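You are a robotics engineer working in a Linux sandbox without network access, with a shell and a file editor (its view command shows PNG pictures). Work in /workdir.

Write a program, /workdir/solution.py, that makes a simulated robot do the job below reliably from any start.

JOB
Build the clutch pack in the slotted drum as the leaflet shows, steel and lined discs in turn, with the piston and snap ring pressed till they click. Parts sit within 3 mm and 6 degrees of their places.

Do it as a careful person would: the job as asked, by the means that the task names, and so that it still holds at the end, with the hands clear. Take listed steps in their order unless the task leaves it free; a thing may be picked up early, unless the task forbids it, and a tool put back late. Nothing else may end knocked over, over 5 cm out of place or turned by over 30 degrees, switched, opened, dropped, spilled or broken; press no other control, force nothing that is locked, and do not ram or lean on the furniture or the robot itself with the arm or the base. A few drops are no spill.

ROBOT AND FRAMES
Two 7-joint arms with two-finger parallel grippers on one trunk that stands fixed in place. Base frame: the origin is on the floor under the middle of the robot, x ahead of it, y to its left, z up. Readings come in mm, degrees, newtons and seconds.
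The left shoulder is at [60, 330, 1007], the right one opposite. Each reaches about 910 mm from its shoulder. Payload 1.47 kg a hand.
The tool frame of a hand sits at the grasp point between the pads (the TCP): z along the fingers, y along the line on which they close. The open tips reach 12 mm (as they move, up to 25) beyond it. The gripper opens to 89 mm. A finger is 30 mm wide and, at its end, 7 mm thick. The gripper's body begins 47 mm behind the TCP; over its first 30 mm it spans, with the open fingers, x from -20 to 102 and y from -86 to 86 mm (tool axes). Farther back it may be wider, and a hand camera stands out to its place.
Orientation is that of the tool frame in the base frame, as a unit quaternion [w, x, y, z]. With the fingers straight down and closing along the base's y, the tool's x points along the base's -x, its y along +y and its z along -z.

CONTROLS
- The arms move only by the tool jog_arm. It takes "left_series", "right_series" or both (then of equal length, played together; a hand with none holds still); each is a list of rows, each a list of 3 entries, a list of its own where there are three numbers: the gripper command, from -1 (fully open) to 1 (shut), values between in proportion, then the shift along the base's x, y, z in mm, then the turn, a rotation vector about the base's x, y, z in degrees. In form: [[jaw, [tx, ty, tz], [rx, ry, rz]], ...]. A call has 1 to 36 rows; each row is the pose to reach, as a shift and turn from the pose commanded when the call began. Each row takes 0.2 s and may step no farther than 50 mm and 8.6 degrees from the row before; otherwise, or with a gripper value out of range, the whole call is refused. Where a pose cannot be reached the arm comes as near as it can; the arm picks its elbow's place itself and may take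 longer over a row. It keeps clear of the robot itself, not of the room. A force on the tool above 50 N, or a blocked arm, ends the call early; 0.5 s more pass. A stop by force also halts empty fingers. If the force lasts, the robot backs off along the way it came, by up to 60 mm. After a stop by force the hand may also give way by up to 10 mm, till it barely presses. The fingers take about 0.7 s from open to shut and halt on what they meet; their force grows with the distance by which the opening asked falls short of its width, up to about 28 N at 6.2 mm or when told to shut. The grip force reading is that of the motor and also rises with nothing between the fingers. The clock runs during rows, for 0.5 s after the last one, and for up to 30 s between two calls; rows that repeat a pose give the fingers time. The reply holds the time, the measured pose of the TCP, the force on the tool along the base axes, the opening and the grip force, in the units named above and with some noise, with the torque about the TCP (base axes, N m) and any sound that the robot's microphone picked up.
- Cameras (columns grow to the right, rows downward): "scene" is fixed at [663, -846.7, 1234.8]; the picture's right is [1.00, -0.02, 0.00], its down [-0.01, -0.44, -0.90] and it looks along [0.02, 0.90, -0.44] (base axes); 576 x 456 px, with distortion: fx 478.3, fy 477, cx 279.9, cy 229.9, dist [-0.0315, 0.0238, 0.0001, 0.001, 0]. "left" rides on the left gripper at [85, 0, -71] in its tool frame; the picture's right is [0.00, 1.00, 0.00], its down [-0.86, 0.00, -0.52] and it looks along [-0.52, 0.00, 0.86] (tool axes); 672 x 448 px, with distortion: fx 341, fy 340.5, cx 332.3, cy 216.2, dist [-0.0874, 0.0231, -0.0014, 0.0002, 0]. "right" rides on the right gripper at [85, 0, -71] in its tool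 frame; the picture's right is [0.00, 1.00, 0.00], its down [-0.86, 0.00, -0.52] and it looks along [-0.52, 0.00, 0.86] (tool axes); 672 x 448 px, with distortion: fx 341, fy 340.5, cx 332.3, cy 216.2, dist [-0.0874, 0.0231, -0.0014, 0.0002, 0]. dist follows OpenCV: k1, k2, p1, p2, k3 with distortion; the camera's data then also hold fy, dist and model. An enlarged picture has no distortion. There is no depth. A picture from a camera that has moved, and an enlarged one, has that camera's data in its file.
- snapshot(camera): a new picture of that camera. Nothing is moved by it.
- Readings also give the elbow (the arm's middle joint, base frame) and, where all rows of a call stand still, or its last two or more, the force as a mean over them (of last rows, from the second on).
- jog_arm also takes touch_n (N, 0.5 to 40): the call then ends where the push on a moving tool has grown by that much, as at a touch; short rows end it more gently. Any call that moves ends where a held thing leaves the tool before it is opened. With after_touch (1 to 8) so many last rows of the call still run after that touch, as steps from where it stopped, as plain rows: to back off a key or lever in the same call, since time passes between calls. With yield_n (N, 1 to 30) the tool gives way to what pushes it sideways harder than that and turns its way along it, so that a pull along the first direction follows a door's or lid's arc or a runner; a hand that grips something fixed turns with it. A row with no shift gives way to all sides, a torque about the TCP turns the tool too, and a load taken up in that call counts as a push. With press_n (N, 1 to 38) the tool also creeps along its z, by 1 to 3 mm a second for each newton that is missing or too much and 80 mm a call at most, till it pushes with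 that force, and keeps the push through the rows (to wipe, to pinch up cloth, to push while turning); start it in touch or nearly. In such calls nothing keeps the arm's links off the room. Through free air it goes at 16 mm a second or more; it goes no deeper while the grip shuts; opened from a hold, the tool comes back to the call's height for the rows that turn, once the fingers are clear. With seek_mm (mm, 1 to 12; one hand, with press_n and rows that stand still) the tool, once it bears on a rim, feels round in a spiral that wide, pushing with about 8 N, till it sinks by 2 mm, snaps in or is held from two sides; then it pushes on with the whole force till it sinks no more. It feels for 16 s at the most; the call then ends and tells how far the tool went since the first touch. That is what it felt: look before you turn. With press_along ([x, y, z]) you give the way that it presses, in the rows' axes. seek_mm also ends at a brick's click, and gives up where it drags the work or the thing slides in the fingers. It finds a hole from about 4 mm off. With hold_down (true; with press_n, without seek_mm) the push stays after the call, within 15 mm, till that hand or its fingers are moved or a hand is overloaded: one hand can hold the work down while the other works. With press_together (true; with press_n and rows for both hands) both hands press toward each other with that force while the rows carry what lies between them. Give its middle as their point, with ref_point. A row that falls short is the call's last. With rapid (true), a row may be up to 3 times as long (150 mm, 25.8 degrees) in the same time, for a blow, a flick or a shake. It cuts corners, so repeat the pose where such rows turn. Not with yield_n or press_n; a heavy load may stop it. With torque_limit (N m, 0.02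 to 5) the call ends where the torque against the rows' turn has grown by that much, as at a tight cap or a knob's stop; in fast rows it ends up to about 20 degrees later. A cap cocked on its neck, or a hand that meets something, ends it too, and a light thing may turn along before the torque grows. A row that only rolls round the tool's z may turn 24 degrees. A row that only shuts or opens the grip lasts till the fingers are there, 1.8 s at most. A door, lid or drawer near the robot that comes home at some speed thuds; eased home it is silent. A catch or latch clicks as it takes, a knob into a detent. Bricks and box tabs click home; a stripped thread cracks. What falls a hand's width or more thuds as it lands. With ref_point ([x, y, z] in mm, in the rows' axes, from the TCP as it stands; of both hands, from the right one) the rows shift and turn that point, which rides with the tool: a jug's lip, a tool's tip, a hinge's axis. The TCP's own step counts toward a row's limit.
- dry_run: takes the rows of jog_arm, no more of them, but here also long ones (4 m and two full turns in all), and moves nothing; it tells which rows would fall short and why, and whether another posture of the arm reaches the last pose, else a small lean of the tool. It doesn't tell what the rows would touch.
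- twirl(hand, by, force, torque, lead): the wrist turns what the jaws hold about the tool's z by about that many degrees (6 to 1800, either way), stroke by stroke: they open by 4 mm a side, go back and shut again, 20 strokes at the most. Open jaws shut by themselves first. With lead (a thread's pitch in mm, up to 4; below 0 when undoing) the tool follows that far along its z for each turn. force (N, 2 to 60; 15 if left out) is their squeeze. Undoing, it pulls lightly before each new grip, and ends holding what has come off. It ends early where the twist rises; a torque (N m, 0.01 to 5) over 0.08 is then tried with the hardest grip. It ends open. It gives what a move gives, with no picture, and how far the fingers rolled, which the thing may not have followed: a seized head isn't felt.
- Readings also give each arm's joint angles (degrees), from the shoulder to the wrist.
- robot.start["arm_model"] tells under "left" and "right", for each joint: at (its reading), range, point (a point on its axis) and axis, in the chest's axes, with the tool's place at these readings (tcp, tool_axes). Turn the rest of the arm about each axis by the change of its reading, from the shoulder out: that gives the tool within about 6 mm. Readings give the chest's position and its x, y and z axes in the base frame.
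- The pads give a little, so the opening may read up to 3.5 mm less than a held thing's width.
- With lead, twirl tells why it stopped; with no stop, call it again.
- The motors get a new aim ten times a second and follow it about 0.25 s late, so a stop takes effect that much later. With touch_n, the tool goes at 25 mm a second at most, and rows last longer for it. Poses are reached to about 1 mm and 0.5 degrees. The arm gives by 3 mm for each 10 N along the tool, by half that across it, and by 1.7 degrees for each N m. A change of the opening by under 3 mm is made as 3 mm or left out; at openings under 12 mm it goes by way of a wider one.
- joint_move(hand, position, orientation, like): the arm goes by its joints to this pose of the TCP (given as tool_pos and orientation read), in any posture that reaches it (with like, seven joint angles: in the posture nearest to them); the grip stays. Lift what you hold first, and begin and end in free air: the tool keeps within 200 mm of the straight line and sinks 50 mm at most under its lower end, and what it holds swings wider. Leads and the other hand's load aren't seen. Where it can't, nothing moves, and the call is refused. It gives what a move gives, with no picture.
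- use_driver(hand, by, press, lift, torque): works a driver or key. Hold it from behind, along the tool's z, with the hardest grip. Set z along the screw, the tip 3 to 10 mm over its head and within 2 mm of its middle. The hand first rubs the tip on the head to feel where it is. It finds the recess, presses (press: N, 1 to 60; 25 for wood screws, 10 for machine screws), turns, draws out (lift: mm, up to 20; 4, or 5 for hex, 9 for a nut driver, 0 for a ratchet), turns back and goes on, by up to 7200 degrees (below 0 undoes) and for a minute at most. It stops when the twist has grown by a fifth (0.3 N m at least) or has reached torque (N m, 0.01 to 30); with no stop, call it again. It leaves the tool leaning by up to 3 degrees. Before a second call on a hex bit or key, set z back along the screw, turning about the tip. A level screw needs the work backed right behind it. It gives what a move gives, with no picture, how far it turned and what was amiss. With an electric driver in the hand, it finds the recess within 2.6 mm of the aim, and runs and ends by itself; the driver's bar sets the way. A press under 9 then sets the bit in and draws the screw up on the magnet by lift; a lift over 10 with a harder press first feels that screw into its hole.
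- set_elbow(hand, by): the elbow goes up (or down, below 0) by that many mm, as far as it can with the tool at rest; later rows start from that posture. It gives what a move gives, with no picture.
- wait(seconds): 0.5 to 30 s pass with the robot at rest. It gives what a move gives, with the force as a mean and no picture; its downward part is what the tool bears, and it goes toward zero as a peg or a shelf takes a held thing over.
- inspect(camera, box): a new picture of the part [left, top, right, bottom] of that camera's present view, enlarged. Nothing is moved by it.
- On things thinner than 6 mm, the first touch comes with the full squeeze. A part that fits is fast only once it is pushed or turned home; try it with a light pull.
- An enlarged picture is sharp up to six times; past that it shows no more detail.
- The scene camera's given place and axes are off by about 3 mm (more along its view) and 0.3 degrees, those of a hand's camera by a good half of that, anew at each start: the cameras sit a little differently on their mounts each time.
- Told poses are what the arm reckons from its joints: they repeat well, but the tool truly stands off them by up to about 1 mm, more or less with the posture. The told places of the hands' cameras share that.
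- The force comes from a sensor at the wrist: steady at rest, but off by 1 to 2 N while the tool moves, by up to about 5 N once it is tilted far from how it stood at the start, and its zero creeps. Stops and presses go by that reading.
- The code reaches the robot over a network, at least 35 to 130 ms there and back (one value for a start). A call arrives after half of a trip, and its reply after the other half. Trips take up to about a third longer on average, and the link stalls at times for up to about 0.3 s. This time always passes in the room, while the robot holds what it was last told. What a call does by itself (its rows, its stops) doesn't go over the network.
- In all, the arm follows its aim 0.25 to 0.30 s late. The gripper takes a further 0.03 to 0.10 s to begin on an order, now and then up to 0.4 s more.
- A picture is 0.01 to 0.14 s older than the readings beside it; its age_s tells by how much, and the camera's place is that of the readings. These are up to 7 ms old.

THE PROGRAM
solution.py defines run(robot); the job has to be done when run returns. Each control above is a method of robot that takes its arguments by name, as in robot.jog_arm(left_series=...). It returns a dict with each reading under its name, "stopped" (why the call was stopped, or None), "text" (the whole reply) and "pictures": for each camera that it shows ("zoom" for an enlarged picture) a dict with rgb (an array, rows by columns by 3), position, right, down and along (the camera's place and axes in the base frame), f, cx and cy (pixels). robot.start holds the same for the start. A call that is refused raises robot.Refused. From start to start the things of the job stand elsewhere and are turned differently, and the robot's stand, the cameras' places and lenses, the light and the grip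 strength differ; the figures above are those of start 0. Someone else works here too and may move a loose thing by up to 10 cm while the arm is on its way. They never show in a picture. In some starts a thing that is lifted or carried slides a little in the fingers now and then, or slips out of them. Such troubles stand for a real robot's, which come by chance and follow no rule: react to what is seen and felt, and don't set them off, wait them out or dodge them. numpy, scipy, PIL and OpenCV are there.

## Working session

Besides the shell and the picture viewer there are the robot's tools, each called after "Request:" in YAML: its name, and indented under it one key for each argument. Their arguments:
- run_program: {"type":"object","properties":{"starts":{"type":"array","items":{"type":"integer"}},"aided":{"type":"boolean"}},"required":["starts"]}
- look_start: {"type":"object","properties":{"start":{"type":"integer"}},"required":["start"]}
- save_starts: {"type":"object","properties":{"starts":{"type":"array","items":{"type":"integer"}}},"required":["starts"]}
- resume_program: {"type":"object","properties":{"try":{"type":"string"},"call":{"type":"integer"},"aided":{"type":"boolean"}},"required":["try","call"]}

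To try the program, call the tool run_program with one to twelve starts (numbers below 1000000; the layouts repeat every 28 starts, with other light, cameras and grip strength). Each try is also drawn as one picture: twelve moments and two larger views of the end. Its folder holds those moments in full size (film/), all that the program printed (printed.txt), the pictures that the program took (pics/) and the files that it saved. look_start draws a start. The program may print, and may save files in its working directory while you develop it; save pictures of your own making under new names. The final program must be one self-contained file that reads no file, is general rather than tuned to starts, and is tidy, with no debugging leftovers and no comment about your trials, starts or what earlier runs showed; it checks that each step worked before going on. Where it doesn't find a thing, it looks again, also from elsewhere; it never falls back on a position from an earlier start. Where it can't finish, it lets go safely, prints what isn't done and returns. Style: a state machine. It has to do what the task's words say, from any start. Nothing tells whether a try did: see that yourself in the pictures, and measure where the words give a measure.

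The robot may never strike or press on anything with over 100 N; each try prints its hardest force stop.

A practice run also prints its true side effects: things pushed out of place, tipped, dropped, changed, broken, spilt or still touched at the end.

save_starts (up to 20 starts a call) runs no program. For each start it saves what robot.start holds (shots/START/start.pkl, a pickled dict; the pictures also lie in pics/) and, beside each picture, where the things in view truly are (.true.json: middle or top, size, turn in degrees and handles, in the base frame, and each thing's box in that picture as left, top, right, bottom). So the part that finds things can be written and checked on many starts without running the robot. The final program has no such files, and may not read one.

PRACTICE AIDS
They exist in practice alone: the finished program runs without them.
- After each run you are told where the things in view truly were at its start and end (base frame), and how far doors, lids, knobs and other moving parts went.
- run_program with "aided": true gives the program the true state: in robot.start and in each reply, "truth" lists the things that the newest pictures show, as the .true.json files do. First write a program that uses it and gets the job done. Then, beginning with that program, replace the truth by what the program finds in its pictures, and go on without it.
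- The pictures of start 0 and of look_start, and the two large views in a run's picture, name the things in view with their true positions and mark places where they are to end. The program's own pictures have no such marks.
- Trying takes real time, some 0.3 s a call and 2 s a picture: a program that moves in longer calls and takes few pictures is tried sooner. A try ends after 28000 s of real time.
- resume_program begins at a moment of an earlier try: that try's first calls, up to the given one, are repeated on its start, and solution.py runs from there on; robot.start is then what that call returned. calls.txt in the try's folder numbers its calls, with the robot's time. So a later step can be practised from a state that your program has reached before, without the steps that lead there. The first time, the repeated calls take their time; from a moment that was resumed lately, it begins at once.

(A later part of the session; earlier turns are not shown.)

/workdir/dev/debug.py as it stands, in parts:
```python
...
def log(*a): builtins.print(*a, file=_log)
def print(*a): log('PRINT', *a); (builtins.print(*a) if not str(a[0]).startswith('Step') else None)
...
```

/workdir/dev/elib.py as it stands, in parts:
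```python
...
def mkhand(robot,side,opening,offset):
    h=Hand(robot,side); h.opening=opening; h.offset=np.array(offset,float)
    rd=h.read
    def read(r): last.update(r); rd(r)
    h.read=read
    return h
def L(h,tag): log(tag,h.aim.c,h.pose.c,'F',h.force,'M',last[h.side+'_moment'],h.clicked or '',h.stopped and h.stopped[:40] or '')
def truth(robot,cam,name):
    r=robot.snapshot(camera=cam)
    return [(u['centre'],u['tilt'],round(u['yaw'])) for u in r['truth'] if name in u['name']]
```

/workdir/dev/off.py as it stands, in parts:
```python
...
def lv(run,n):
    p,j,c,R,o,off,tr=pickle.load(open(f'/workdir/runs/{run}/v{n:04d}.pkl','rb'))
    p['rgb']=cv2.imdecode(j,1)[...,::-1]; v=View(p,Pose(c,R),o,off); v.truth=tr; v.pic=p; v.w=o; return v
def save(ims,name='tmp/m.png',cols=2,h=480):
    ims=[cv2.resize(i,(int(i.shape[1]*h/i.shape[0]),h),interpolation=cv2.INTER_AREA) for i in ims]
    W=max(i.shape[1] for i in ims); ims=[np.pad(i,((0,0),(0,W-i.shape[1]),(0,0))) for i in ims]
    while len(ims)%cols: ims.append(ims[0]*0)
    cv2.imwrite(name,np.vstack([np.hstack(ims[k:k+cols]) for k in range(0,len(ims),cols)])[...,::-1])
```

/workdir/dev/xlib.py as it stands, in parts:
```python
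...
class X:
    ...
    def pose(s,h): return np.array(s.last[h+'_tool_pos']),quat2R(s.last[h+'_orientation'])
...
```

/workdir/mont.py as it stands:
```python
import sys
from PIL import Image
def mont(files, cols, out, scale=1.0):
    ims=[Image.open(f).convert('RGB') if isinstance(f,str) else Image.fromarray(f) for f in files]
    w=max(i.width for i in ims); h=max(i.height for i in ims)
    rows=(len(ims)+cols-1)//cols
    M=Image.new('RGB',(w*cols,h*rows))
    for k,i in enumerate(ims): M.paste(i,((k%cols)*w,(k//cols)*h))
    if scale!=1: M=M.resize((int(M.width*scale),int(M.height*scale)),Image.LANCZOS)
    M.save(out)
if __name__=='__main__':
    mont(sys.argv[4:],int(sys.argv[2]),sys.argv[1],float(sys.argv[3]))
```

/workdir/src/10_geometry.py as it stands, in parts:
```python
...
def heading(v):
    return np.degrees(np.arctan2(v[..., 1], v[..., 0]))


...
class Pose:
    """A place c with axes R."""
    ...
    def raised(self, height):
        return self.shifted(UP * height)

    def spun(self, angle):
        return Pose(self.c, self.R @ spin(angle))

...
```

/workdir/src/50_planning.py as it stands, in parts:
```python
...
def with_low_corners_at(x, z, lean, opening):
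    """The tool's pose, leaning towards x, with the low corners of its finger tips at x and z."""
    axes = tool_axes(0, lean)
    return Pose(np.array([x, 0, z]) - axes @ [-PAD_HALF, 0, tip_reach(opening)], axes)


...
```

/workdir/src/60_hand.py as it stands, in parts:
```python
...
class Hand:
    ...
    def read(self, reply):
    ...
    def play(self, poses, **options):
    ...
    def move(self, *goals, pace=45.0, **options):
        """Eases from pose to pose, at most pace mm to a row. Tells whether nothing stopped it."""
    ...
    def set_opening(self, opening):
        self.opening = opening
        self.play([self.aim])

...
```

```bash
cd /workdir && cat src/70_job.py
```

```text
# ---------------------------------------------------------------------------------------------
# The job, as a state machine: each state is a method that gives the next one
# ---------------------------------------------------------------------------------------------
TOUCH = 4.0             # push that ends a guarded move
CLICK_FORCE = 40.0
MOST_TRIES = 14         # for one step of the leaflet
GOOD_FIT = 0.45


class Job:
    def __init__(self, robot):
        self.hands = {side: Hand(robot, side) for side in SHOULDERS}
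        self.hand = None            # the one at work; the other is parked
        self.station = None
        self.drum_seen = {}         # where each hand last found the drum
        self.loose = []
        self.thing = self.seat = self.grasp = self.held = self.release = None
        self.tries = self.searches = 0
        self.spurned = []           # poses of the tool in which a grasp failed

    def run(self):
        state = self.prepare
        while state is not None:
            try:
                state = state()
            except self.hands["left"].robot.Refused as refusal:
                print(f"Refused: {refusal}")
                state = None if state in (self.give_up, self.finish) else self.give_up

    # -- Helpers ------------------------------------------------------------------------------
    @property
    def due(self):
        return LEAFLET_ORDER[len(self.station.stack)]

    @property
    def others(self):
        return [thing for thing in self.loose if thing is not self.thing]

    @property
    def safe_height(self):
        return (self.station.frame.c[2] if self.station else BENCH_HEIGHT + DRUM.rest) + HOVER

    def lifted(self, pose):
        """The pose, raised till the hand and what it holds clear everything on the bench."""
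        lowest = pose.world(hand_points(round(self.hand.opening)))[:, 2].min()
        if self.held is not None:
            lowest = min(lowest, Thing(self.thing.kind, pose @ self.held).lowest())
        return pose.raised(max(self.safe_height - lowest, 0))

    def travel(self, goal):
        pace = 45 if self.held is None else 28
        if np.linalg.norm(turn_between(self.hand.aim.R, goal.R)) < 5 > apart(self.hand.aim.c, goal.c):
            return self.hand.move(goal, pace=pace)
        return self.hand.move(self.lifted(self.hand.aim), self.lifted(goal), goal, pace=pace)

    def use(self, side):
        if self.hand is not None and (self.hand.side != side or self.hand.twisted):
            self.park()
        if self.hand is None and self.station is not None:
            self.station.drum.pose = self.drum_seen[side]
        self.hand = self.hands[side]

    def park(self):
        if self.station is not None:
            self.drum_seen[self.hand.side] = self.station.drum.pose
        self.travel(self.hand.home)
        if self.hand.twisted:
            self.hand.swing_to(self.hand.home)
        self.hand = None

    def look_from_above(self, point, radius):
        self.hand.opening = FULL_OPEN
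        self.travel(self.hand.pose_to_see(point, 200))
        return self.hand.look(point, radius)

    def find_in_hand(self, expected):
        """Sets held to the part's pose in the tool's frame, or to None. Gives the view."""
        hand, kind = self.hand, self.thing.kind
        expected = hand.pose @ expected
        view = hand.look(expected.c - 10 * UP, 62, self.grasp.meeting + 2)
        free = "xyzt" if kind is HUB and self.station.holds(expected) else "xyztw"
        thing = refine(kind, expected, [view], free=free)
        for tilt in (0, -8, 8):
            start = Pose(expected.c, turn(tilt * hand.pose.R[:, 1]) @ expected.R)
            other = refine(kind, fit(kind, start, [view], COARSE, free=free), [view], free=free)
            thing = other if other.score > thing.score + 0.03 else thing
        there = thing.score > GOOD_FIT and np.linalg.norm(thing.pose.c - expected.c) < 12
        self.held = hand.pose.inverse() @ thing.pose if there else None
        return view

    def sits_well(self, thing):
        off = self.station.seat().inverse() @ thing.pose
        turned = thing.kind.outline[:, 7].any() and abs(wrap(off.yaw, thing.kind.period)) > 4.5
        highest = 6.0 if thing.kind in (PISTON, SNAP) else 2.2     # these still have to click
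        return (np.hypot(*off.c[:2]) < 2.6 and -2.2 < off.c[2] < highest and off.tilt < 4.5
                and not turned)

    # -- States -------------------------------------------------------------------------------
    def prepare(self):
        for hand in self.hands.values():
            hand.swing_to(hand.home)
            hand.set_opening(FULL_OPEN)
            for shift in (50, -50, -100):
                if hand.calibrate():
                    break
                hand.move(hand.home.shifted([shift, 0, 30]))
        return self.survey

    def survey(self):
        """Looks over the bench with both hands; a repeated search looks from other places."""
        views, shift = [], (0, 40, -40)[self.searches % 3]
        for side in sorted(self.hands, key=lambda s: self.hands[s] is not self.hand):
            self.use(side)
            self.hand.opening = FULL_OPEN
            for y in np.sign(SHOULDERS[side][1]) * (np.array([70, 240, 410, 580]) + shift / 2):
                axes = tool_axes(0, 30)
                self.travel(Pose([650 + shift, y, 1180] - axes @ CAMERA_PLACE, axes))
                views.append(View(self.hand.picture([110, 0, 562, 330]), self.hand.pose,
                                  self.hand.width, self.hand.offset))
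            self.park()
        self.searches += 1
        if self.station is None:
            drums = find_things(views, {DRUM: 1}, BENCH_HEIGHT)
            if not drums or not self.measure_drum(drums[0], views):
                return self.survey if self.searches < 3 else self.give_up
        station = self.station
        wanted = Counter(LEAFLET_ORDER[len(station.stack):])
        self.loose = find_things(views, wanted, station.frame.c[2] + BENCH_TOP, [station.drum])
        self.loose = [thing for thing in self.loose if not station.holds(thing.pose)]
        return self.choose

    def measure_drum(self, drum, views):
        for side in self.hands:
            self.use(side)
            close = [self.look_from_above(drum.pose.c, 66)]
            self.travel(self.hand.pose_to_see(drum.pose.c, 140, lean=10))
            close.append(self.hand.look(drum.pose.c, 62))
            drum = locate(DRUM, drum.pose, close)
            if drum.score < GOOD_FIT:
                return False
            self.drum_seen[side] = drum.pose.spun(-60 * round((drum.pose.yaw + 90) / 60))
            self.park()
        middle = np.mean([pose.c for pose in self.drum_seen.values()], 0)
        self.station = Station(Pose(middle, self.drum_seen[side].R), views)
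        return True

    def choose(self):
        """Picks the next part of the leaflet, or else the thing that lies on it."""
        station = self.station
        if len(station.stack) == len(LEAFLET_ORDER):
            return self.finish
        self.tries += 1
        if self.tries > MOST_TRIES:
            return self.give_up
        wanted = [thing for thing in self.loose if thing.kind is self.due]
        free = [thing for thing in self.loose
                if not any(lies_on(other, thing) for other in self.loose if other is not thing)]
        for self.thing in sorted(set(wanted) & set(free), key=lambda t: apart(t.pose.c, station.frame.c)):
            self.seat = station.seat()
            self.grasp = plan_grasp(station, self.thing, self.seat, self.others)
            if self.grasp:
                return self.examine
        if not wanted and self.searches < 1:
            return self.survey
        for self.thing in sorted(free, key=lambda t: -t.pose.c[2]):
            if any(apart(self.thing.pose.c, t.pose.c) < 90 for t in wanted) or (
                    not wanted and self.thing.kind is HUB and self.searches == 1):
                if self.plan_aside():
                    return self.examine
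        return self.survey if self.searches < 4 else self.give_up

    def plan_aside(self):
        places = self.station.free_rails(self.thing.kind, self.loose)
        for self.seat in sorted(places, key=lambda place: apart(place.c, self.thing.pose.c)):
            self.grasp = plan_grasp(self.station, self.thing, self.seat, self.others)
            if self.grasp:
                return True
        return False

    def examine(self):
        """Measures the part from above and from just over it, and settles on a grasp."""
        self.use(self.grasp.side)
        hand, thing = self.hand, self.thing
        screens = [other for other in self.others if lies_on(other, thing)]
        views = [self.look_from_above(thing.pose.c, thing.kind.radius + 22)]
        seen = locate(thing.kind, thing.pose, views, screens)
        for _ in range(3 * (colour_share(seen, views, screens) > 0.4)):
            if seen.score < GOOD_FIT:
                break
            thing.pose = seen.pose
            self.grasp = plan_grasp(self.station, thing, self.seat, self.others, [hand.side],
                                    self.spurned)
            if self.grasp is None:
                return self.choose
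            over = thing.pose.shifted(32 * thing.pose.R[:, 2]) @ self.grasp.tool
            if len(views) > 1 and np.linalg.norm(turn_between(hand.aim.R, over.R)) < 12:
                return self.take
            hand.opening = self.grasp.coming
            self.travel(over)
            views = [views[0], hand.look(thing.pose.c, thing.kind.radius + 10)]
            seen = max(refine(thing.kind, thing.pose, views, screens),
                       locate(thing.kind, thing.pose, views, screens), key=lambda t: t.score)
            seen.score = min(seen.score, 0.1 + agreement(thing.kind, seen.pose, views[1:], screens)[0])
        self.searches = 0
        return self.survey

    def take(self):
        hand, thing, grasp = self.hand, self.thing, self.grasp
        at, out = thing.pose @ grasp.tool, thing.pose.R[:, 2]
        hand.opening = grasp.coming
        hand.move(at.shifted(18 * out))
        hand.move(at, pace=6, touch_n=TOUCH)
        short = (hand.pose.c - at.c) @ out
        if hand.stopped and short > 0:
            hand.move(hand.aim.shifted(0.8 * out))
        if short < 2:
            hand.set_opening(grasp.holding)
            gripped = hand.pose.inverse() @ thing.pose
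            if hand.move(hand.aim.shifted(10 * out), hand.aim.raised(28), pace=10):
                self.find_in_hand(gripped)
            if self.held is not None:
                return self.carry
            hand.move(at.shifted(5 * out), touch_n=TOUCH)
            hand.set_opening(grasp.coming)
        hand.move(hand.aim.shifted(25 * out))
        self.spurned.append(at)
        return self.examine if len(self.spurned) % 3 else self.choose

    def carry(self):
        """Brings the part over its seat and sees how it lies in the fingers there."""
        hand, kind, station = self.hand, self.thing.kind, self.station
        self.release = None
        for looks in range(4):
            if station.holds(self.seat):
                self.seat = station.seat()
            self.release = plan_release(station, kind, self.grasp, self.held, self.seat,
                                        self.others, self.release)[1]
            if self.release is None:
                return self.put_back
            over = self.lifted(self.release)
            if looks and np.linalg.norm(turn_between(hand.aim.R, over.R)) < 8:
                return self.lower
            self.travel(over)
            view = self.find_in_hand(self.held)
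            if self.held is None:
                return self.recover
            if station.holds(self.seat):
                station.follow_drum([view], [Thing(kind, hand.pose @ self.held), *station.contents()])
        return self.put_back

    def lower(self):
        hand, kind, release = self.hand, self.thing.kind, self.release
        level = release.c[2]
        hand.move(self.lifted(release), pace=10)
        if not self.station.holds(self.seat):
            hand.move(release, pace=6, touch_n=TOUCH)
            return self.let_go
        entry = max(self.station.drum.pose.c[2] + 1 - Thing(kind, release @ self.held).lowest(), 0)
        hand.move(release.raised(entry), pace=6, touch_n=TOUCH)
        unloaded = hand.force
        most = 2.5 if kind is not HUB else 5.0
        if hand.sink(max(level + entry - 8, level), 0.8, most, unloaded):
            hand.sink(level, 2.0, most, unloaded)
        if kind is HUB:
            self.mesh()
        if hand.pose.c[2] - level > (3 if kind is HUB else max(entry - 3.5, 2)):
            self.tries += 1
            hand.move(self.lifted(hand.aim), pace=10)
            return self.carry if self.tries <= MOST_TRIES else self.put_back
        return self.let_go

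    def mesh(self):
        """Rocks the hub to and fro, with a light push, till its splines pass the discs' teeth."""
        hand = self.hand
        for swing in (3, 5, 7, 9):
            if hand.pose.c[2] - self.release.c[2] < 1.5:
                break
            axis = Pose(self.release.world(self.held.c))
            level = self.release.raised(hand.aim.c[2] - self.release.c[2])
            hand.play([axis.spun(swing * sin(phase)) @ axis.inverse() @ level
                       for phase in range(0, 721, 45)], press_n=7, press_along=[0, 0, -1])

    def let_go(self):
        hand = self.hand
        hand.set_opening(self.grasp.leaving)
        self.held = None
        hand.move(self.lifted(hand.aim), pace=12)
        if self.station.holds(self.seat):
            return self.check
        self.thing.pose, self.searches = self.seat, 0
        return self.choose

    def see_in_drum(self):
        """The due part as it lies in the drum, or None."""
        hand, kind, station = self.hand, self.due, self.station
        seat = station.seat()
        hand.set_opening(FULL_OPEN)
        views = [hand.look(seat.c, 58), self.look_from_above(seat.c, 60)]
        station.follow_drum(views, [*station.contents(), Thing(kind, seat)])
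        seat = station.seat()
        screens = [station.drum, *[thing for thing in station.contents() if thing.kind is HUB]]
        thing = refine(kind, fit(kind, seat, views, COARSE[1:], screens), views, screens)
        if thing.score < 0.6 or not self.sits_well(thing):
            thing = max([thing] + [locate(kind, seat.raised(rise), views, screens) for rise in (0, 15, 30)],
                        key=lambda t: t.score)
        return thing if thing.score > 0.35 and colour_share(thing, views, screens) > 0.4 else None

    def check(self):
        thing = self.see_in_drum()
        self.loose = self.others
        if thing is None:
            self.searches = 0
            return self.survey
        if not self.sits_well(thing):
            self.loose.append(thing)
            return self.choose
        return self.press if thing.kind in (PISTON, SNAP) else self.step_done

    def press(self):
        """Presses the piston or the snap ring home with both finger tips, till it clicks."""
        seat = self.station.seat()
        side, opening, at = plan_press(self.station, self.due, seat)
        self.use(side)
        hand, at = self.hand, self.station.seat() @ seat.inverse() @ at
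        hand.opening = opening
        self.travel(self.lifted(at))
        hand.move(at.raised(4), pace=6, touch_n=TOUCH)
        hand.sink(at.c[2] - 8, 1.5, CLICK_FORCE, hand.force)
        clicked = hand.clicked
        hand.relax()
        hand.move(self.lifted(hand.aim), pace=12)
        self.tries += 1
        return self.step_done if clicked else self.check if self.tries <= MOST_TRIES else self.give_up

    def step_done(self):
        print(f"Step {len(self.station.stack) + 1}: the {self.due.name} is in.")
        self.station.stack.append(Thing(self.due, self.station.drum.pose.inverse() @ self.station.seat()))
        self.tries = self.searches = 0
        self.spurned = []
        return self.choose

    def put_back(self):
        """Sets down a part that can't go in as it is held, to take it anew."""
        return self.give_up

    def recover(self):
        """A part has left the fingers: it may lie in the drum or anywhere on the bench."""
        self.hand.move(self.lifted(self.hand.aim))
        self.seat = self.station.seat()
        self.travel(self.hand.pose_to_see(self.seat.c, 160))
        return self.check

    def give_up(self):
        if self.held is not None:
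            self.hand.move(self.hand.aim.raised(-100), pace=6, touch_n=TOUCH)
            self.hand.set_opening(self.grasp.leaving)
            self.held = None
        done = len(self.station.stack) if self.station else 0
        print("Not done: " + ", ".join(kind.name for kind in LEAFLET_ORDER[done:]) + ".")
        return self.finish

    def finish(self):
        if self.hand is not None:
            self.park()


def run(robot):
    Job(robot).run()
```

```bash
cd /workdir && ls dev runs | head -100; cat dev/build.sh dev/resume.py dev/show.sh dev/elib.py dev/mk2.sh dev/ed.py; ls runs/025*; ls runs/025*/film
```

```text
dev:
_r.py
build.sh
debug.py
e1.py
e2.py
e3.py
e4.py
e5.py
e6.py
e7.py
e8.py
e9.py
ed.py
elib.py
meas.py
mk.sh
mk2.sh
off.py
rect.py
resume.py
show.sh
t1.py
t10.py
t11.py
t12.py
t13.py
t14.py
t15.py
t2.py
t2b.py
t3.py
t4.py
t5.py
t6.py
t7.py
t8.py
t9.py
xlib.py

runs:
002_start0
003_start0
004_start0
005_start0
006_start0
007_start0
008_start0
009_start1
009_start2
009_start5
009_start8
010_start1
010_start10
010_start11
010_start12
010_start13
010_start2
010_start3
010_start4
010_start5
010_start6
010_start7
010_start9
011_start0
012_start0
013_start6
013_start9
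014_start2
015_start2
016_start2
016_start3
017_start3
018_start3
019_start2
019_start3
020_start3
021_start3
022_start2
022_start3
023_start2
024_start3
025_start3
#!/bin/bash
cd /workdir; cat src/*.py > solution.py
if [ "$1" != "final" ]; then cat dev/debug.py >> solution.py; [ -n "$1" ] && cat dev/$1 >> solution.py; fi
cd /tmp && python3 -m py_compile /workdir/solution.py && wc -l /workdir/solution.py
import sys,pickle,subprocess
run,call=sys.argv[1],int(sys.argv[2])
S=pickle.load(open(f'/workdir/runs/{run}/states.pkl','rb'))
c=[s for s in S if s[0]==call and (len(sys.argv)<4 or s[1]==sys.argv[3])]
extra=open('/workdir/dev/'+sys.argv[4]).read() if len(sys.argv)>4 else ''
open('/workdir/dev/_r.py','w').write(f'RESUME = {c[0]!r}\n'+extra)
subprocess.run(['bash','/workdir/dev/build.sh','_r.py']); print(c[0][:2])
#!/bin/bash
# show.sh run from to
sed -n "$2,$3p" /workdir/runs/$1/log.txt | cut -c1-150 | grep -v "cpu\|choose\|step_done\|PRINT Step\|let_go\| take$\| examine$\|^    drum.*moved \[" | sed 's/ TRUE / T/; s/\.0,/,/g; s/\.0\]/]/g; s/^ *//'
np.set_printoptions(precision=2, suppress=True, linewidth=170)
_log=open('log.txt','w',buffering=1)
def log(*a): print(*a,file=_log)
last={}
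def mkhand(robot,side,opening,offset):
    h=Hand(robot,side); h.opening=opening; h.offset=np.array(offset,float)
    rd=h.read
    def read(r): last.update(r); rd(r)
    h.read=read
    return h
def L(h,tag): log(tag,h.aim.c,h.pose.c,'F',h.force,'M',last[h.side+'_moment'],h.clicked or '',h.stopped and h.stopped[:40] or '')
def truth(robot,cam,name):
    r=robot.snapshot(camera=cam)
    return [(u['centre'],u['tilt'],round(u['yaw'])) for u in r['truth'] if name in u['name']]
#!/bin/bash
cd /workdir; cat src/[1-6]*.py dev/elib.py dev/$1 > solution.py
def edit(f,*pairs):
    f='/workdir/src/'+f if '/' not in f else f
    s=open(f).read()
    for a,b in pairs:
        assert a in s,(f,a)
        s=s.replace(a,b)
    open(f,'w').write(s)
calls.txt
film
film.png
log.txt
pics
printed.txt
solution.py
states.pkl
v0556.pkl
v0558.pkl
v0577.pkl
v0579.pkl
v0582.pkl
v0584.pkl
v0586.pkl
v0588.pkl
v0590.pkl
v0592.pkl
v0594.pkl
v0596.pkl
v0599.pkl
v0601.pkl
v0603.pkl
v0605.pkl
v0608.pkl
v0610.pkl
v0612.pkl
v0614.pkl
v0617.pkl
v0619.pkl
v0621.pkl
v0623.pkl
v0626.pkl
v0628.pkl
v0630.pkl
v0632.pkl
v0635.pkl
v0637.pkl
v0639.pkl
v0641.pkl
v0644.pkl
v0646.pkl
v0648.pkl
v0650.pkl
v0653.pkl
v0655.pkl
v0657.pkl
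v0659.pkl
00_747s.png
01_747s.png
02_790s.png
03_790s.png
04_790s.png
05_835s.png
06_835s.png
07_880s.png
08_880s.png
09_880s.png
10_918s.png
11_918s.png
```

```bash
cd /workdir && cat dev/debug*.py dev/off.py; ls start0 start0/pics
```

```text
# ======== development layer ========
import builtins, pickle, time, traceback
_log = open('log.txt', 'w', buffering=1)
def log(*a): builtins.print(*a, file=_log)
def print(*a): log('PRINT', *a); (builtins.print(*a) if not str(a[0]).startswith('Step') else None)
np.set_printoptions(precision=1, suppress=True, linewidth=170)
NAMES = {'apply piston': PISTON, 'return spring pack': SPRING, 'needle thrust race': RACE, 'lugged steel disc': STEEL, 'lined disc': LINED, 'thick backing disc': BACKING, 'splined hub': HUB, 'snap ring': SNAP, 'slotted drum': DRUM}
DBG = {'truth': [], 'n': 0, 't': 0, 'views': [], 'pics': 0}
class Spy:
    def __init__(s, r): s.r = r; s.start = r.start; s.Refused = r.Refused
    def __getattr__(s, name):
        def call(**kw):
            rep = getattr(s.r, name)(**kw); DBG['n'] += 1; DBG['last'] = rep; DBG['t'] = rep.get('time', DBG['t'])
            if rep.get('truth') is not None and rep.get('pictures'): DBG['truth'] = rep['truth']
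            if name == 'jog_arm':
                h = 'left' if 'left_series' in kw else 'right'
                extra = {k[:14]: str(v)[-170:] for k, v in rep.items() if not k.startswith(('left', 'right', 'chest', 'stopped in')) and k not in ('text', 'pictures', 'truth', 'time') and v is not None}
                opts = {k: v for k, v in kw.items() if 'series' not in k and k != 'press_along'}
                if 'stopped' in extra: extra['stopped'] = 'touch' if 'as much as was asked' in rep['stopped'] else rep['stopped'][8:200]
                f = np.array(rep[h + '_force']); quiet = np.linalg.norm(f - DBG.get('f', 0)) < 0.7 and abs(rep[h + '_grip_width'] - DBG.get('w', 0)) < 1
                if extra or (opts or len(kw[h + '_series']) == 1) and not quiet:
                    DBG['f'], DBG['w'] = f, rep[h + '_grip_width']
                    log(f"   #{DBG['n']} {h[0]}", *opts, *rep[h + '_tool_pos'], 'F', *rep[h + '_force'], 'w', rep[h + '_grip_width'], 'g', rep[h + '_finger_force'], extra or '')
            return rep
        return call
def vs_truth(t):
    mid = t.pose.world([0, 0, -t.kind.height / 2])
    c = [u for u in DBG['truth'] if NAMES.get(u['name']) is t.kind]
    if not c: return ''
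    u = min(c, key=lambda u: np.linalg.norm(mid - u['centre']))
    return f"TRUE {u['centre']} t{u['tilt']} y{u['yaw']:.0f} err {mid - u['centre']}"
def show(t): return 'None' if t is None else f"{t.kind.name[:6]} {t.pose.c} t{t.pose.tilt:.1f} y{t.pose.yaw:.1f} s{t.score:.2f}"
def showg(g):
    if g is None: return 'no grasp'
    return f"{g.side[0]} lean {np.degrees(np.arccos(-g.tool.R[2, 2])):.0f} depth {-g.tool.world([-15, 0, tip_reach(g.meeting)])[2]:.0f} w{g.meeting} cost {g.cost:.1f}"
import io
STATES = ('choose', 'examine', 'take', 'carry', 'lower', 'let_go', 'check', 'press', 'survey', 'put_back', 'recover')
_states = []
def _make(name): return object.__new__(globals()[name])
class _P(pickle.Pickler):
    def persistent_id(s, o):
        if isinstance(o, Kind): return ('kind', o.name)
        if isinstance(o, Spy): return ('robot', 0)
        if isinstance(o, type) and o.__name__ in ('Pose', 'Thing', 'Grasp', 'Hand', 'Station', 'Job'): return ('cls', o.__name__)
        if isinstance(o, np.ndarray) and o.size > 1e5: return ('zeros', o.shape)
def dump_state(job):
    f = io.BytesIO(); _P(f).dump(job.__dict__); return f.getvalue()
def load_state(data, robot):
    class U(pickle.Unpickler):
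        def persistent_load(s, p):
            return {'kind': lambda n: [k for k in NAMES.values() if k.name == n][0], 'robot': lambda n: robot, 'cls': lambda n: globals()[n], 'zeros': lambda n: np.zeros(n, np.uint8)}[p[0]](p[1])
    return U(io.BytesIO(data)).load()
RESUME = None
def _wrap(name):
    f = getattr(Job, name)
    def g(self, *a):
        state = name not in ('find_in_hand', 'see_in_drum', 'measure_drum')
        if state: log(f"#{DBG['n']} t={DBG['t']:.0f} {name}")
        if name in STATES: _states.append((DBG['n'], name, dump_state(self))); pickle.dump(_states, open('states.pkl', 'wb'))
        t0 = time.process_time(); r = f(self, *a); cpu = time.process_time() - t0
        if name == 'survey' and self.station: log('   ', *[f"{t.kind.name[:4]}{self.station.frame.local(t.pose.c).round().astype(int).tolist()}t{t.pose.tilt:.0f}s{t.score:.2f}".replace(' ','') for t in self.loose])
        if name == 'prepare': log('   ', [h.offset for h in self.hands.values()])
        if name == 'measure_drum': log('    drum', r, [(p.c, round(p.yaw, 1)) for p in self.drum_seen.values()], self.station and round(self.station.frame.yaw, 2))
        if name == 'take': log('    joints', DBG['last'].get(self.hand.side + '_joint angles'))
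        if name == 'examine': log('   ', show(self.thing), vs_truth(self.thing), showg(self.grasp), f'dir {heading((self.thing.pose @ self.grasp.tool).R[:, 0]):.0f}' if self.grasp else '')
        if name == 'find_in_hand':
            if self.held is None: log('    NOT HELD', vs_truth(Thing(self.thing.kind, self.hand.pose @ a[0])))
            else:
                d = self.grasp.tool @ self.held; t = Thing(self.thing.kind, self.hand.pose @ self.held)
                log('    held', d.c, turn_between(np.eye(3), d.R), f's{agreement(t.kind, t.pose, [r])[0]:.2f} tilt {t.pose.tilt:.1f} yaw {t.pose.yaw:.1f}', vs_truth(t))
        if name == 'carry' and self.release is not None and self.held is not None: log(f"    drop {(self.release @ self.held).c[2] - self.seat.c[2]:.1f} dir {heading(self.release.R[:, 0]):.0f} to", self.release.c)
        if name == 'see_in_drum':
            log('    seen', show(r), r and (r.pose.c - self.station.seat().c), vs_truth(r or Thing(self.due, self.station.seat())))
        if cpu > 4: log(f'    cpu {cpu:.0f}')
        return r
    g.__name__ = name; setattr(Job, name, g)
for _n in [n for n, f in vars(Job).items() if callable(f) and n not in ('__init__', 'run', 'lifted', 'travel', 'use', 'park', 'look_from_above', 'drum_shift', 'sits_well')]: _wrap(_n)
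_fd = Station.follow_drum
def _follow(self, views, screens):
    a = self.drum.pose; _fd(self, views, screens); b = self.drum.pose
    log('    drum', b.c, f'y{b.yaw:.1f}', 'moved', b.c - a.c if b is not a else 'REJECTED', 's%.2f n%d' % agreement(DRUM, b, views, screens), vs_truth(self.drum)[:36])
Station.follow_drum = _follow
_play = Hand.play
def _pl(self, poses, **o):
    r = _play(self, poses, **o); rep = DBG['last']
    d = self.pose.c - poses[-1].c
    if not rep.get('stopped') and 'press_n' not in o and (self.stopped or np.linalg.norm(d) > 1.5 + 1.2 * np.linalg.norm(self.force)):
        log(f"    #{DBG['n']} ASTRAY", self.aim is not poses[-1], d, turn_between(poses[-1].R, self.pose.R), f'stretch {stretch(self.side, poses[-1].c, poses[-1].R):.0f}', rep[self.side + '_joint angles'], rep[self.side + '_elbow'], [l for l in rep['text'].split('\n') if not l.startswith(('left_', 'right_', 'chest', 'time', 'left joints', 'right joints'))])
    return r
Hand.play = _pl
_View = View.__init__
def _view(self, picture, tool=None, opening=FULL_OPEN, offset=np.zeros(3)):
    _View(self, picture, tool, opening, offset)
    p = {k: v for k, v in picture.items() if k != 'rgb'}
    pickle.dump((p, cv2.imencode('.jpg', self.rgb[..., ::-1], [1, 96])[1], tool.c, tool.R, opening, offset, DBG['truth']), open(f"v{DBG['n']:04d}.pkl", 'wb'))
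View.__init__ = _view
def run(robot):
    t0 = time.time(); job = Job(Spy(robot))
    if RESUME:
        DBG['n'], name, data = RESUME
        old = load_state(data, job.hands['left'].robot)
        for side, h in old['hands'].items(): h.__dict__ = {**job.hands[side].__dict__, **h.__dict__}
        DBG['last'] = robot.start
        job.__dict__.update(old); job.prepare = getattr(job, name)
    try: job.run()
    except Exception: log(traceback.format_exc()); raise
    log('real', round(time.time() - t0), 'cpu', round(time.process_time()))
import sys,glob,pickle,time,os; sys.path.insert(0,'/workdir')
from mont import mont
for _f in sorted(glob.glob('/workdir/src/*.py')): exec(compile(open(_f).read(),_f,'exec'))
np.set_printoptions(precision=2,suppress=True,linewidth=170)
def _pose(st,h):
    q=st[h+'_orientation']; return Pose(st[h+'_tool_pos'],Rotation.from_quat([q[1],q[2],q[3],q[0]]).as_matrix())
def load_view(f,off=None):
    d=pickle.load(open(f,'rb')); st=d['state']; pic=d['pic']
    h=min(('left','right'),key=lambda h:np.linalg.norm(np.array(st[h+'_tool_pos'])-pic['position']))
    v=View(pic,_pose(st,h),st[h+'_grip_width'],np.zeros(3) if off is None else off[h]); v.hand=h; v.pic=pic; v.w=st[h+'_grip_width']; return v
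NAMES={'apply piston':PISTON,'return spring pack':SPRING,'needle thrust race':RACE,'lugged steel disc':STEEL,'lined disc':LINED,'thick backing disc':BACKING,'splined hub':HUB,'snap ring':SNAP,'slotted drum':DRUM}
def draw(view,things,screens=(),gain=1.4,mask=True):
    im=np.clip(255*(view.rgb/255.)**(1/gain),0,255).astype(np.uint8).copy()
    if mask:
        e=cv2.morphologyEx(view.free,cv2.MORPH_GRADIENT,np.ones((2,2),np.uint8))>0; im[e]=(255,0,255)
    for t in things:
        p,_,tell=visible_edges(t.kind,t.pose,view,screens)
        for (u,v),k in zip(view.pixels(p),tell): cv2.circle(im,(int(u*8),int(v*8)),7,(0,255,255) if k else (0,255,0),-1,cv2.LINE_AA,3)
        u,v=view.pixels(t.pose.c); cv2.putText(im,f'{t.kind.name[:5]} {t.score:.2f}',(int(u)-30,int(v)),0,.45,(255,60,60),1)
    return im
RUNS=sorted(glob.glob('/workdir/runs/010_start*'))+['/workdir/runs/009_start8']

def lv(run,n):
    p,j,c,R,o,off,tr=pickle.load(open(f'/workdir/runs/{run}/v{n:04d}.pkl','rb'))
    p['rgb']=cv2.imdecode(j,1)[...,::-1]; v=View(p,Pose(c,R),o,off); v.truth=tr; v.pic=p; v.w=o; return v
def save(ims,name='tmp/m.png',cols=2,h=480):
    ims=[cv2.resize(i,(int(i.shape[1]*h/i.shape[0]),h),interpolation=cv2.INTER_AREA) for i in ims]
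    W=max(i.shape[1] for i in ims); ims=[np.pad(i,((0,0),(0,W-i.shape[1]),(0,0))) for i in ims]
    while len(ims)%cols: ims.append(ims[0]*0)
    cv2.imwrite(name,np.vstack([np.hstack(ims[k:k+cols]) for k in range(0,len(ims),cols)])[...,::-1])
start0:
pics

start0/pics:
000_left.json
000_left.png
000_right.json
000_right.png
000_scene.json
000_scene.png
```

```bash
cd /workdir && head -70 runs/025_start3/log.txt | cut -c1-200; python3 -c "
exec(open('dev/off.py').read())
vs=[lv('025_start3',n) for n in (556,558,577,579)]
save([np.clip(255*(v.rgb/255.)**(1/1.4),0,255).astype(np.uint8) for v in vs],h=600)
for v in vs: print([(u['name'],u['centre'],u['tilt'],u['yaw'],u.get('size')) for u in v.truth if 'snap' in u['name'] or 'drum' in u['name']])
"
```

```text
#554 t=0 check
   #555 r 744.4 -49.0 868.7 F 0.3 -0.4 0.9 w 88.8 g 0.0 
    drum [744.5 -49.7 828.4] y-90.1 moved [ 0.3 -1.2  0. ] s0.57 n627 TRUE [745.0, -50.0, 791.0] t0 y-90 e
    seen snap r [744.2 -50.1 827.8] t2.3 y-89.7 s0.72 [-0.2 -0.4  4.2] TRUE [745.0, -50.0, 823.0] t0 y-90 err [-0.7 -0.1  3.8]
#558 t=753 press
   #561 l touch_n 747.3 -53.3 847.8 F 0.0 -0.3 0.0 w 72.0 g 0.1 
   #563 l 747.5 -53.0 846.8 F -0.2 -0.1 2.5 w 72.0 g 0.3 
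   #564 l 747.6 -53.1 846.7 F -1.2 0.4 3.7 w 72.3 g 1.0 
   #565 l 747.6 -53.1 846.5 F -0.1 -0.2 4.9 w 72.3 g 1.1 
   #566 l 747.6 -53.1 846.5 F -0.6 -0.7 5.8 w 72.3 g 1.4 
   #567 l 747.6 -53.3 846.3 F -1.0 0.4 6.8 w 72.9 g 2.1 
   #568 l 746.4 -54.8 843.9 F 1.1 -3.4 5.2 w 71.7 g 0.2 
   #569 l 746.4 -55.3 843.0 F -0.9 -1.8 7.1 w 73.2 g 1.1 
   #570 l 747.6 -55.2 842.6 F 0.2 -1.3 7.5 w 72.9 g 1.3 
   #571 l 748.3 -55.8 842.4 F -0.2 -0.9 8.4 w 74.1 g 2.3 
   #572 l 747.9 -55.4 843.3 F 0.6 -1.9 8.1 w 70.5 g 0.1 
   #573 l 748.0 -56.5 844.5 F -2.0 0.3 3.5 w 66.9 g 0.8 {'stopped': 'in row 1 (left hand): the held thing left the tool; the commanded pose is now the measured one'}
    #575 ASTRAY False [ 1.   0.8 -2.5] [ 0.2 -0.1 -0.3] stretch 598 [25.8, 52.4, 5.1, 68.6, -7.4, 28.2, 3.4] [296.0, 210.9, 1143.8] []
#575 t=781 check
   #576 l 748.9 -55.7 862.2 F 0.2 -0.4 -0.5 w 88.8 g 0.0 
    #576 ASTRAY False [ 0.9  0.8 -2.5] [ 0.2 -0.1 -0.3] stretch 598 [25.8, 52.4, 5.1, 68.6, -7.4, 28.2, 3.4] [296.0, 210.9, 1143.8] []
    #578 ASTRAY False [ 0.7  0.2 -2.8] [-0.3 -0.2 -0.2] stretch 574 [24.2, 38.0, 6.6, 78.9, -5.6, 41.1, 2.8] [259.9, 234.2, 1206.0] []
    drum [743.9 -50.7 826.5] y-90.0 moved [-0.   0.1  0. ] s0.71 n602 TRUE [745.0, -50.0, 791.0] t0 y-90 e
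    seen snap r [745.4 -47.7 826.8] t5.4 y-84.6 s0.78 [1.5 3.  5.2] TRUE [746.0, -47.0, 826.0] t5 y-85 err [-0.5 -0.6 -0.2]
#579 t=784 choose
#579 t=784 examine
    #580 ASTRAY False [ 0.3  0.7 -2.7] [-0.1 -0.   0.1] stretch 417 [-4.0, -4.6, -9.5, 123.3, 11.3, 32.5, -21.7] [88.1, 341.1, 1302.9] []
    snap r [745.8 -46.5 828.8] t5.8 y-84.7 s0.78 TRUE [746.0, -47.0, 826.0] t5 y-85 err [-0.1  0.6  1.8] r lean 24 depth 5 w60 cost 5.3 dir 55
#588 t=803 survey
    #598 ASTRAY False [ 0.7  0.9 -2.9] [-0.  -0.   0.1] stretch 500 [12.4, 6.5, 17.7, 102.1, -22.4, 47.1, 41.3] [137.9, 297.1, 1292.0] []
    #600 ASTRAY False [ 0.7  0.6 -2.1] [-0.  -0.   0.1] stretch 445 [2.6, -5.4, 7.8, 116.7, -7.1, 39.3, 14.9] [84.2, 321.8, 1304.0] []
    #602 ASTRAY False [ 0.5  0.6 -2.6] [-0.1 -0.   0.1] stretch 444 [-3.9, -5.7, -5.6, 117.1, 6.7, 39.1, -13.6] [82.7, 336.9, 1303.9] []
    #604 ASTRAY False [ 0.5  0.2 -2.7] [-0.1 -0.   0.1] stretch 495 [-12.9, 5.6, -16.1, 103.2, 21.4, 46.6, -39.9] [133.0, 362.1, 1293.8] []
    #606 ASTRAY False [ 0.9  0.2 -2.2] [-0.1 -0.   0.1] stretch 417 [-5.2, -4.5, -8.3, 123.2, 11.5, 32.5, -21.7] [88.0, 340.1, 1303.0] []
   
#606 t=830 choose
#606 t=830 survey
    #607 ASTRAY False [ 0.9  0.  -2.7] [-0.  -0.   0.1] stretch 522 [13.4, 11.7, 13.4, 95.7, -21.0, 47.3, 36.7] [164.0, 292.8, 1283.0] []
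    #611 ASTRAY False [ 1.   0.3 -2.8] [-0.1  0.1  0.1] stretch 480 [-8.9, 2.6, -2.2, 107.8, 8.7, 40.5, -16.2] [125.1, 342.0, 1297.1] []
    #613 ASTRAY False [ 1.1  0.7 -2.6] [-0.1  0.1  0.1] stretch 534 [-21.1, 14.5, -8.3, 91.6, 21.3, 49.1, -39.1] [173.1, 381.9, 1277.9] []
    #615 ASTRAY False [ 0.9  0.7 -2.7] [-0.1 -0.   0.1] stretch 417 [-11.4, -4.4, -2.3, 123.2, 12.4, 32.6, -22.4] [89.0, 337.9, 1303.0] []
   
#624 t=859 choose
#624 t=859 survey
    #625 ASTRAY False [ 1.   0.7 -2.5] [-0.  -0.   0.1] stretch 481 [3.2, 2.1, 30.6, 107.1, -23.4, 47.9, 45.9] [114.1, 300.0, 1298.0] []
    #627 ASTRAY False [ 0.3  0.4 -2.1] [-0.  -0.   0.1] stretch 417 [-3.0, -12.5, 16.0, 123.5, -5.1, 39.5, 16.7] [46.0, 315.0, 1304.1] []
    #629 ASTRAY False [ 1.1  0.3 -2.3] [-0.1 -0.   0.1] stretch 409 [-6.2, -13.8, -1.6, 125.3, 5.6, 38.9, -11.2] [40.9, 328.9, 1304.0] []
    #631 ASTRAY False [ 0.9  0.3 -2.9] [-0.1  0.1  0.1] stretch 457 [-11.0, -3.3, -16.8, 113.3, 18.2, 44.4, -38.2] [90.2, 350.8, 1301.8] []
    #633 ASTRAY False [ 0.3  0.6 -2.8] [-0.1 -0.   0.1] stretch 417 [-5.3, -4.6, -8.2, 123.4, 11.5, 32.5, -21.8] [88.0, 340.0, 1303.1] []
   
#642 t=890 choose
#642 t=890 survey
    #643 ASTRAY False [ 0.8  0.6 -2.7] [-0.  -0.   0.1] stretch 500 [11.3, 6.6, 18.9, 102.0, -22.6, 47.3, 41.5] [138.0, 296.9, 1292.0] []
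    #645 ASTRAY False [ 0.8  0.6 -3.1] [-0.  -0.   0.1] stretch 445 [1.4, -5.4, 8.9, 116.8, -7.0, 39.2, 14.8] [83.9, 321.0, 1303.9] []
    #647 ASTRAY False [ 0.5  0.5 -2.8] [-0.1  0.1  0.1] stretch 444 [-4.9, -5.6, -4.5, 117.1, 6.9, 39.1, -13.7] [82.8, 336.0, 1304.0] []
    #649 ASTRAY False [ 1.1  0.3 -2.2] [-0.1 -0.   0.1] stretch 495 [-13.9, 5.6, -15.1, 103.1, 21.3, 46.6, -39.8] [133.0, 361.9, 1294.1] []
    #651 ASTRAY False [ 0.3  0.5 -2.7] [-0.1 -0.   0.1] stretch 417 [-6.2, -4.6, -7.4, 123.4, 11.6, 32.5, -21.9] [87.9, 340.0, 1303.3] []
   
#660 t=918 choose
#660 t=918 give_up
PRINT Not done: snap ring.
#660 t=918 finish
real 182 cpu 11
[('snap ring', [745.0, -50.0, 823.0], 0, -90.0, [88.0, 89.0, 2.0]), ('slotted drum', [745.0, -50.0, 791.0], 0, -90.0, [100.0, 100.0, 72.0])]
[('snap ring', [745.0, -50.0, 823.0], 0, -90.0, [88.0, 89.0, 2.0]), ('slotted drum', [745.0, -50.0, 791.0], 0, -90.0, [100.0, 100.0, 72.0])]
[('snap ring', [746.0, -47.0, 826.0], 5, -85.0, [88.0, 89.0, 2.0]), ('slotted drum', [745.0, -50.0, 791.0], 0, -90.0, [100.0, 100.0, 72.0])]
[('snap ring', [746.0, -47.0, 826.0], 5, -85.0, [88.0, 89.0, 2.0]), ('slotted drum', [745.0, -50.0, 791.0], 0, -90.0, [100.0, 100.0, 72.0])]
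```

View /workdir/tmp/m.png

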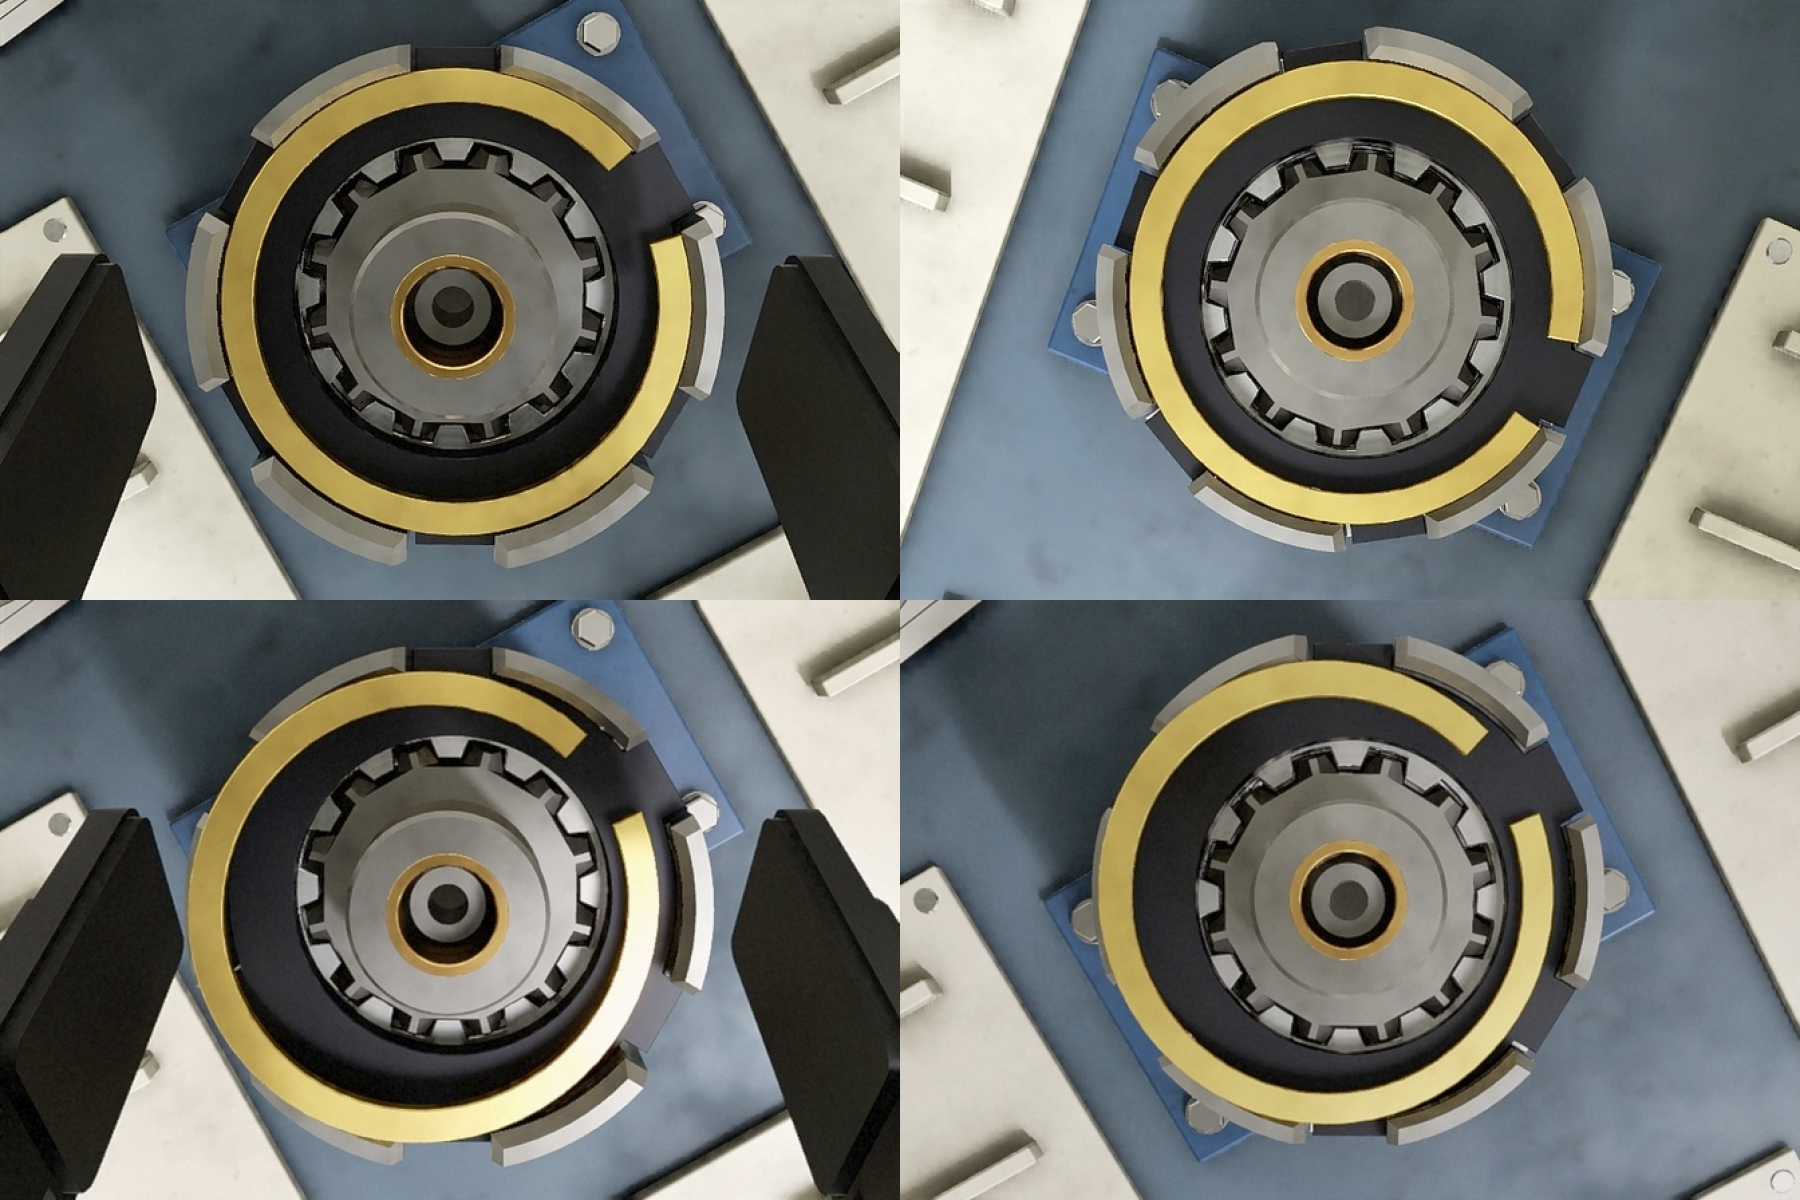

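```bash
cd /workdir && cat > dev/e10.py <<'EOF'
def run(robot):
    h=mkhand(robot,'right',0,[-2.6,0.3,2.1])
    log(h.pose.c, heading(h.pose.R[:,0]))
    h.opening=h.width
    h.move(h.aim.raised(30)); h.set_opening(0)
    seat=Pose([744.5,-49.7,822.2])
    for d,lean in ((30,32),):
        at=seat.spun(d) @ with_low_corners_at(-41.0,0,lean,0)
        h.move(at.raised(30),at.raised(7))
        h.move(at.raised(4),pace=3); L(h,'over')
        un=h.force
        for k in range(40):
            push=h.force-un
            if push[2]>38 or h.clicked: break
            h.play([h.aim.raised(-(0.8 if k<6 else 1.5))]); L(h,f'corner {h.pose.c[2]-at.c[2]+822.2:.1f} w{h.width}')
            if k%4==3: log(truth(robot,'right','snap'))
        log(truth(robot,'right','snap'))
        h.move(h.aim.raised(20),pace=5); h.move(at.raised(30)); L(h,'up'); log(truth(robot,'right','snap'))
EOF
bash dev/mk2.sh e10.py
```

```text
(no output)
```

Request:
resume_program:
  try: "022_start3"
  call: 554
  aided: true

```text
start 3: the program ran to its end; ended at 783 s after 44 calls; force stops 0; side effects: none; picture: runs/026_start3/film.png
truly, at the start (base frame, mm): return spring pack middle [583.0, -12.0, 766.0], turned -91.0 degrees; needle thrust race middle [590.0, -92.0, 764.0], turned -90.0 degrees; lugged steel disc middle [620.0, 100.0, 763.0], turned -57.0 degrees; lined disc middle [620.0, -192.0, 763.0], turned -89.0 degrees; lugged steel disc middle [756.0, 86.0, 763.0], turned -64.0 degrees; lined disc middle [751.0, -218.0, 763.0], turned -95.0 degrees; lugged steel disc middle [620.0, 230.0, 763.0], turned -54.0 degrees; lined disc middle [620.0, -330.0, 763.0], turned -84.0 degrees; lugged steel disc middle [755.0, 230.0, 763.0], turned -62.0 degrees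; lined disc middle [755.0, -330.0, 763.0], turned -92.0 degrees; thick backing disc middle [619.0, 359.0, 764.0], turned -60.0 degrees; splined hub middle [691.0, -425.0, 770.0], turned -113.0 degrees; apply piston middle [708.0, 385.0, 769.0], turned 135.0 degrees; snap ring middle [617.0, -444.0, 763.0], turned -89.0 degrees; slotted drum middle [745.0, -50.0, 791.0], turned -90.0 degrees
truly, at the end (base frame, mm): lugged steel disc middle [745.0, -50.0, 803.0], turned -30.0 degrees; lined disc middle [745.0, -50.0, 805.0], turned -90.0 degrees; lugged steel disc middle [745.0, -50.0, 798.0], turned -90.0 degrees; lined disc middle [746.0, -50.0, 801.0], turned -90.0 degrees; lugged steel disc middle [745.0, -50.0, 813.0], turned -90.0 degrees; lined disc middle [745.0, -50.0, 815.0], turned -60.0 degrees; lugged steel disc middle [745.0, -50.0, 808.0], turned -90.0 degrees; lined disc middle [745.0, -50.0, 810.0], turned -90.0 degrees; thick backing disc middle [746.0, -50.0, 818.0], turned -90.0 degrees; splined hub middle [745.0, -50.0, 814.0], turned -60.0 degrees; apply piston middle [745.0, -50.0, 788.0], turned 87.0 degrees; snap ring middle [745.0, -50.0, 823.0], turned -89.0 degrees; slotted drum middle [745.0, -50.0, 791.0], turned -90.0 degrees; leaflet middle [955.0, -6.0, 883.0], turned -84.0 degrees
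```

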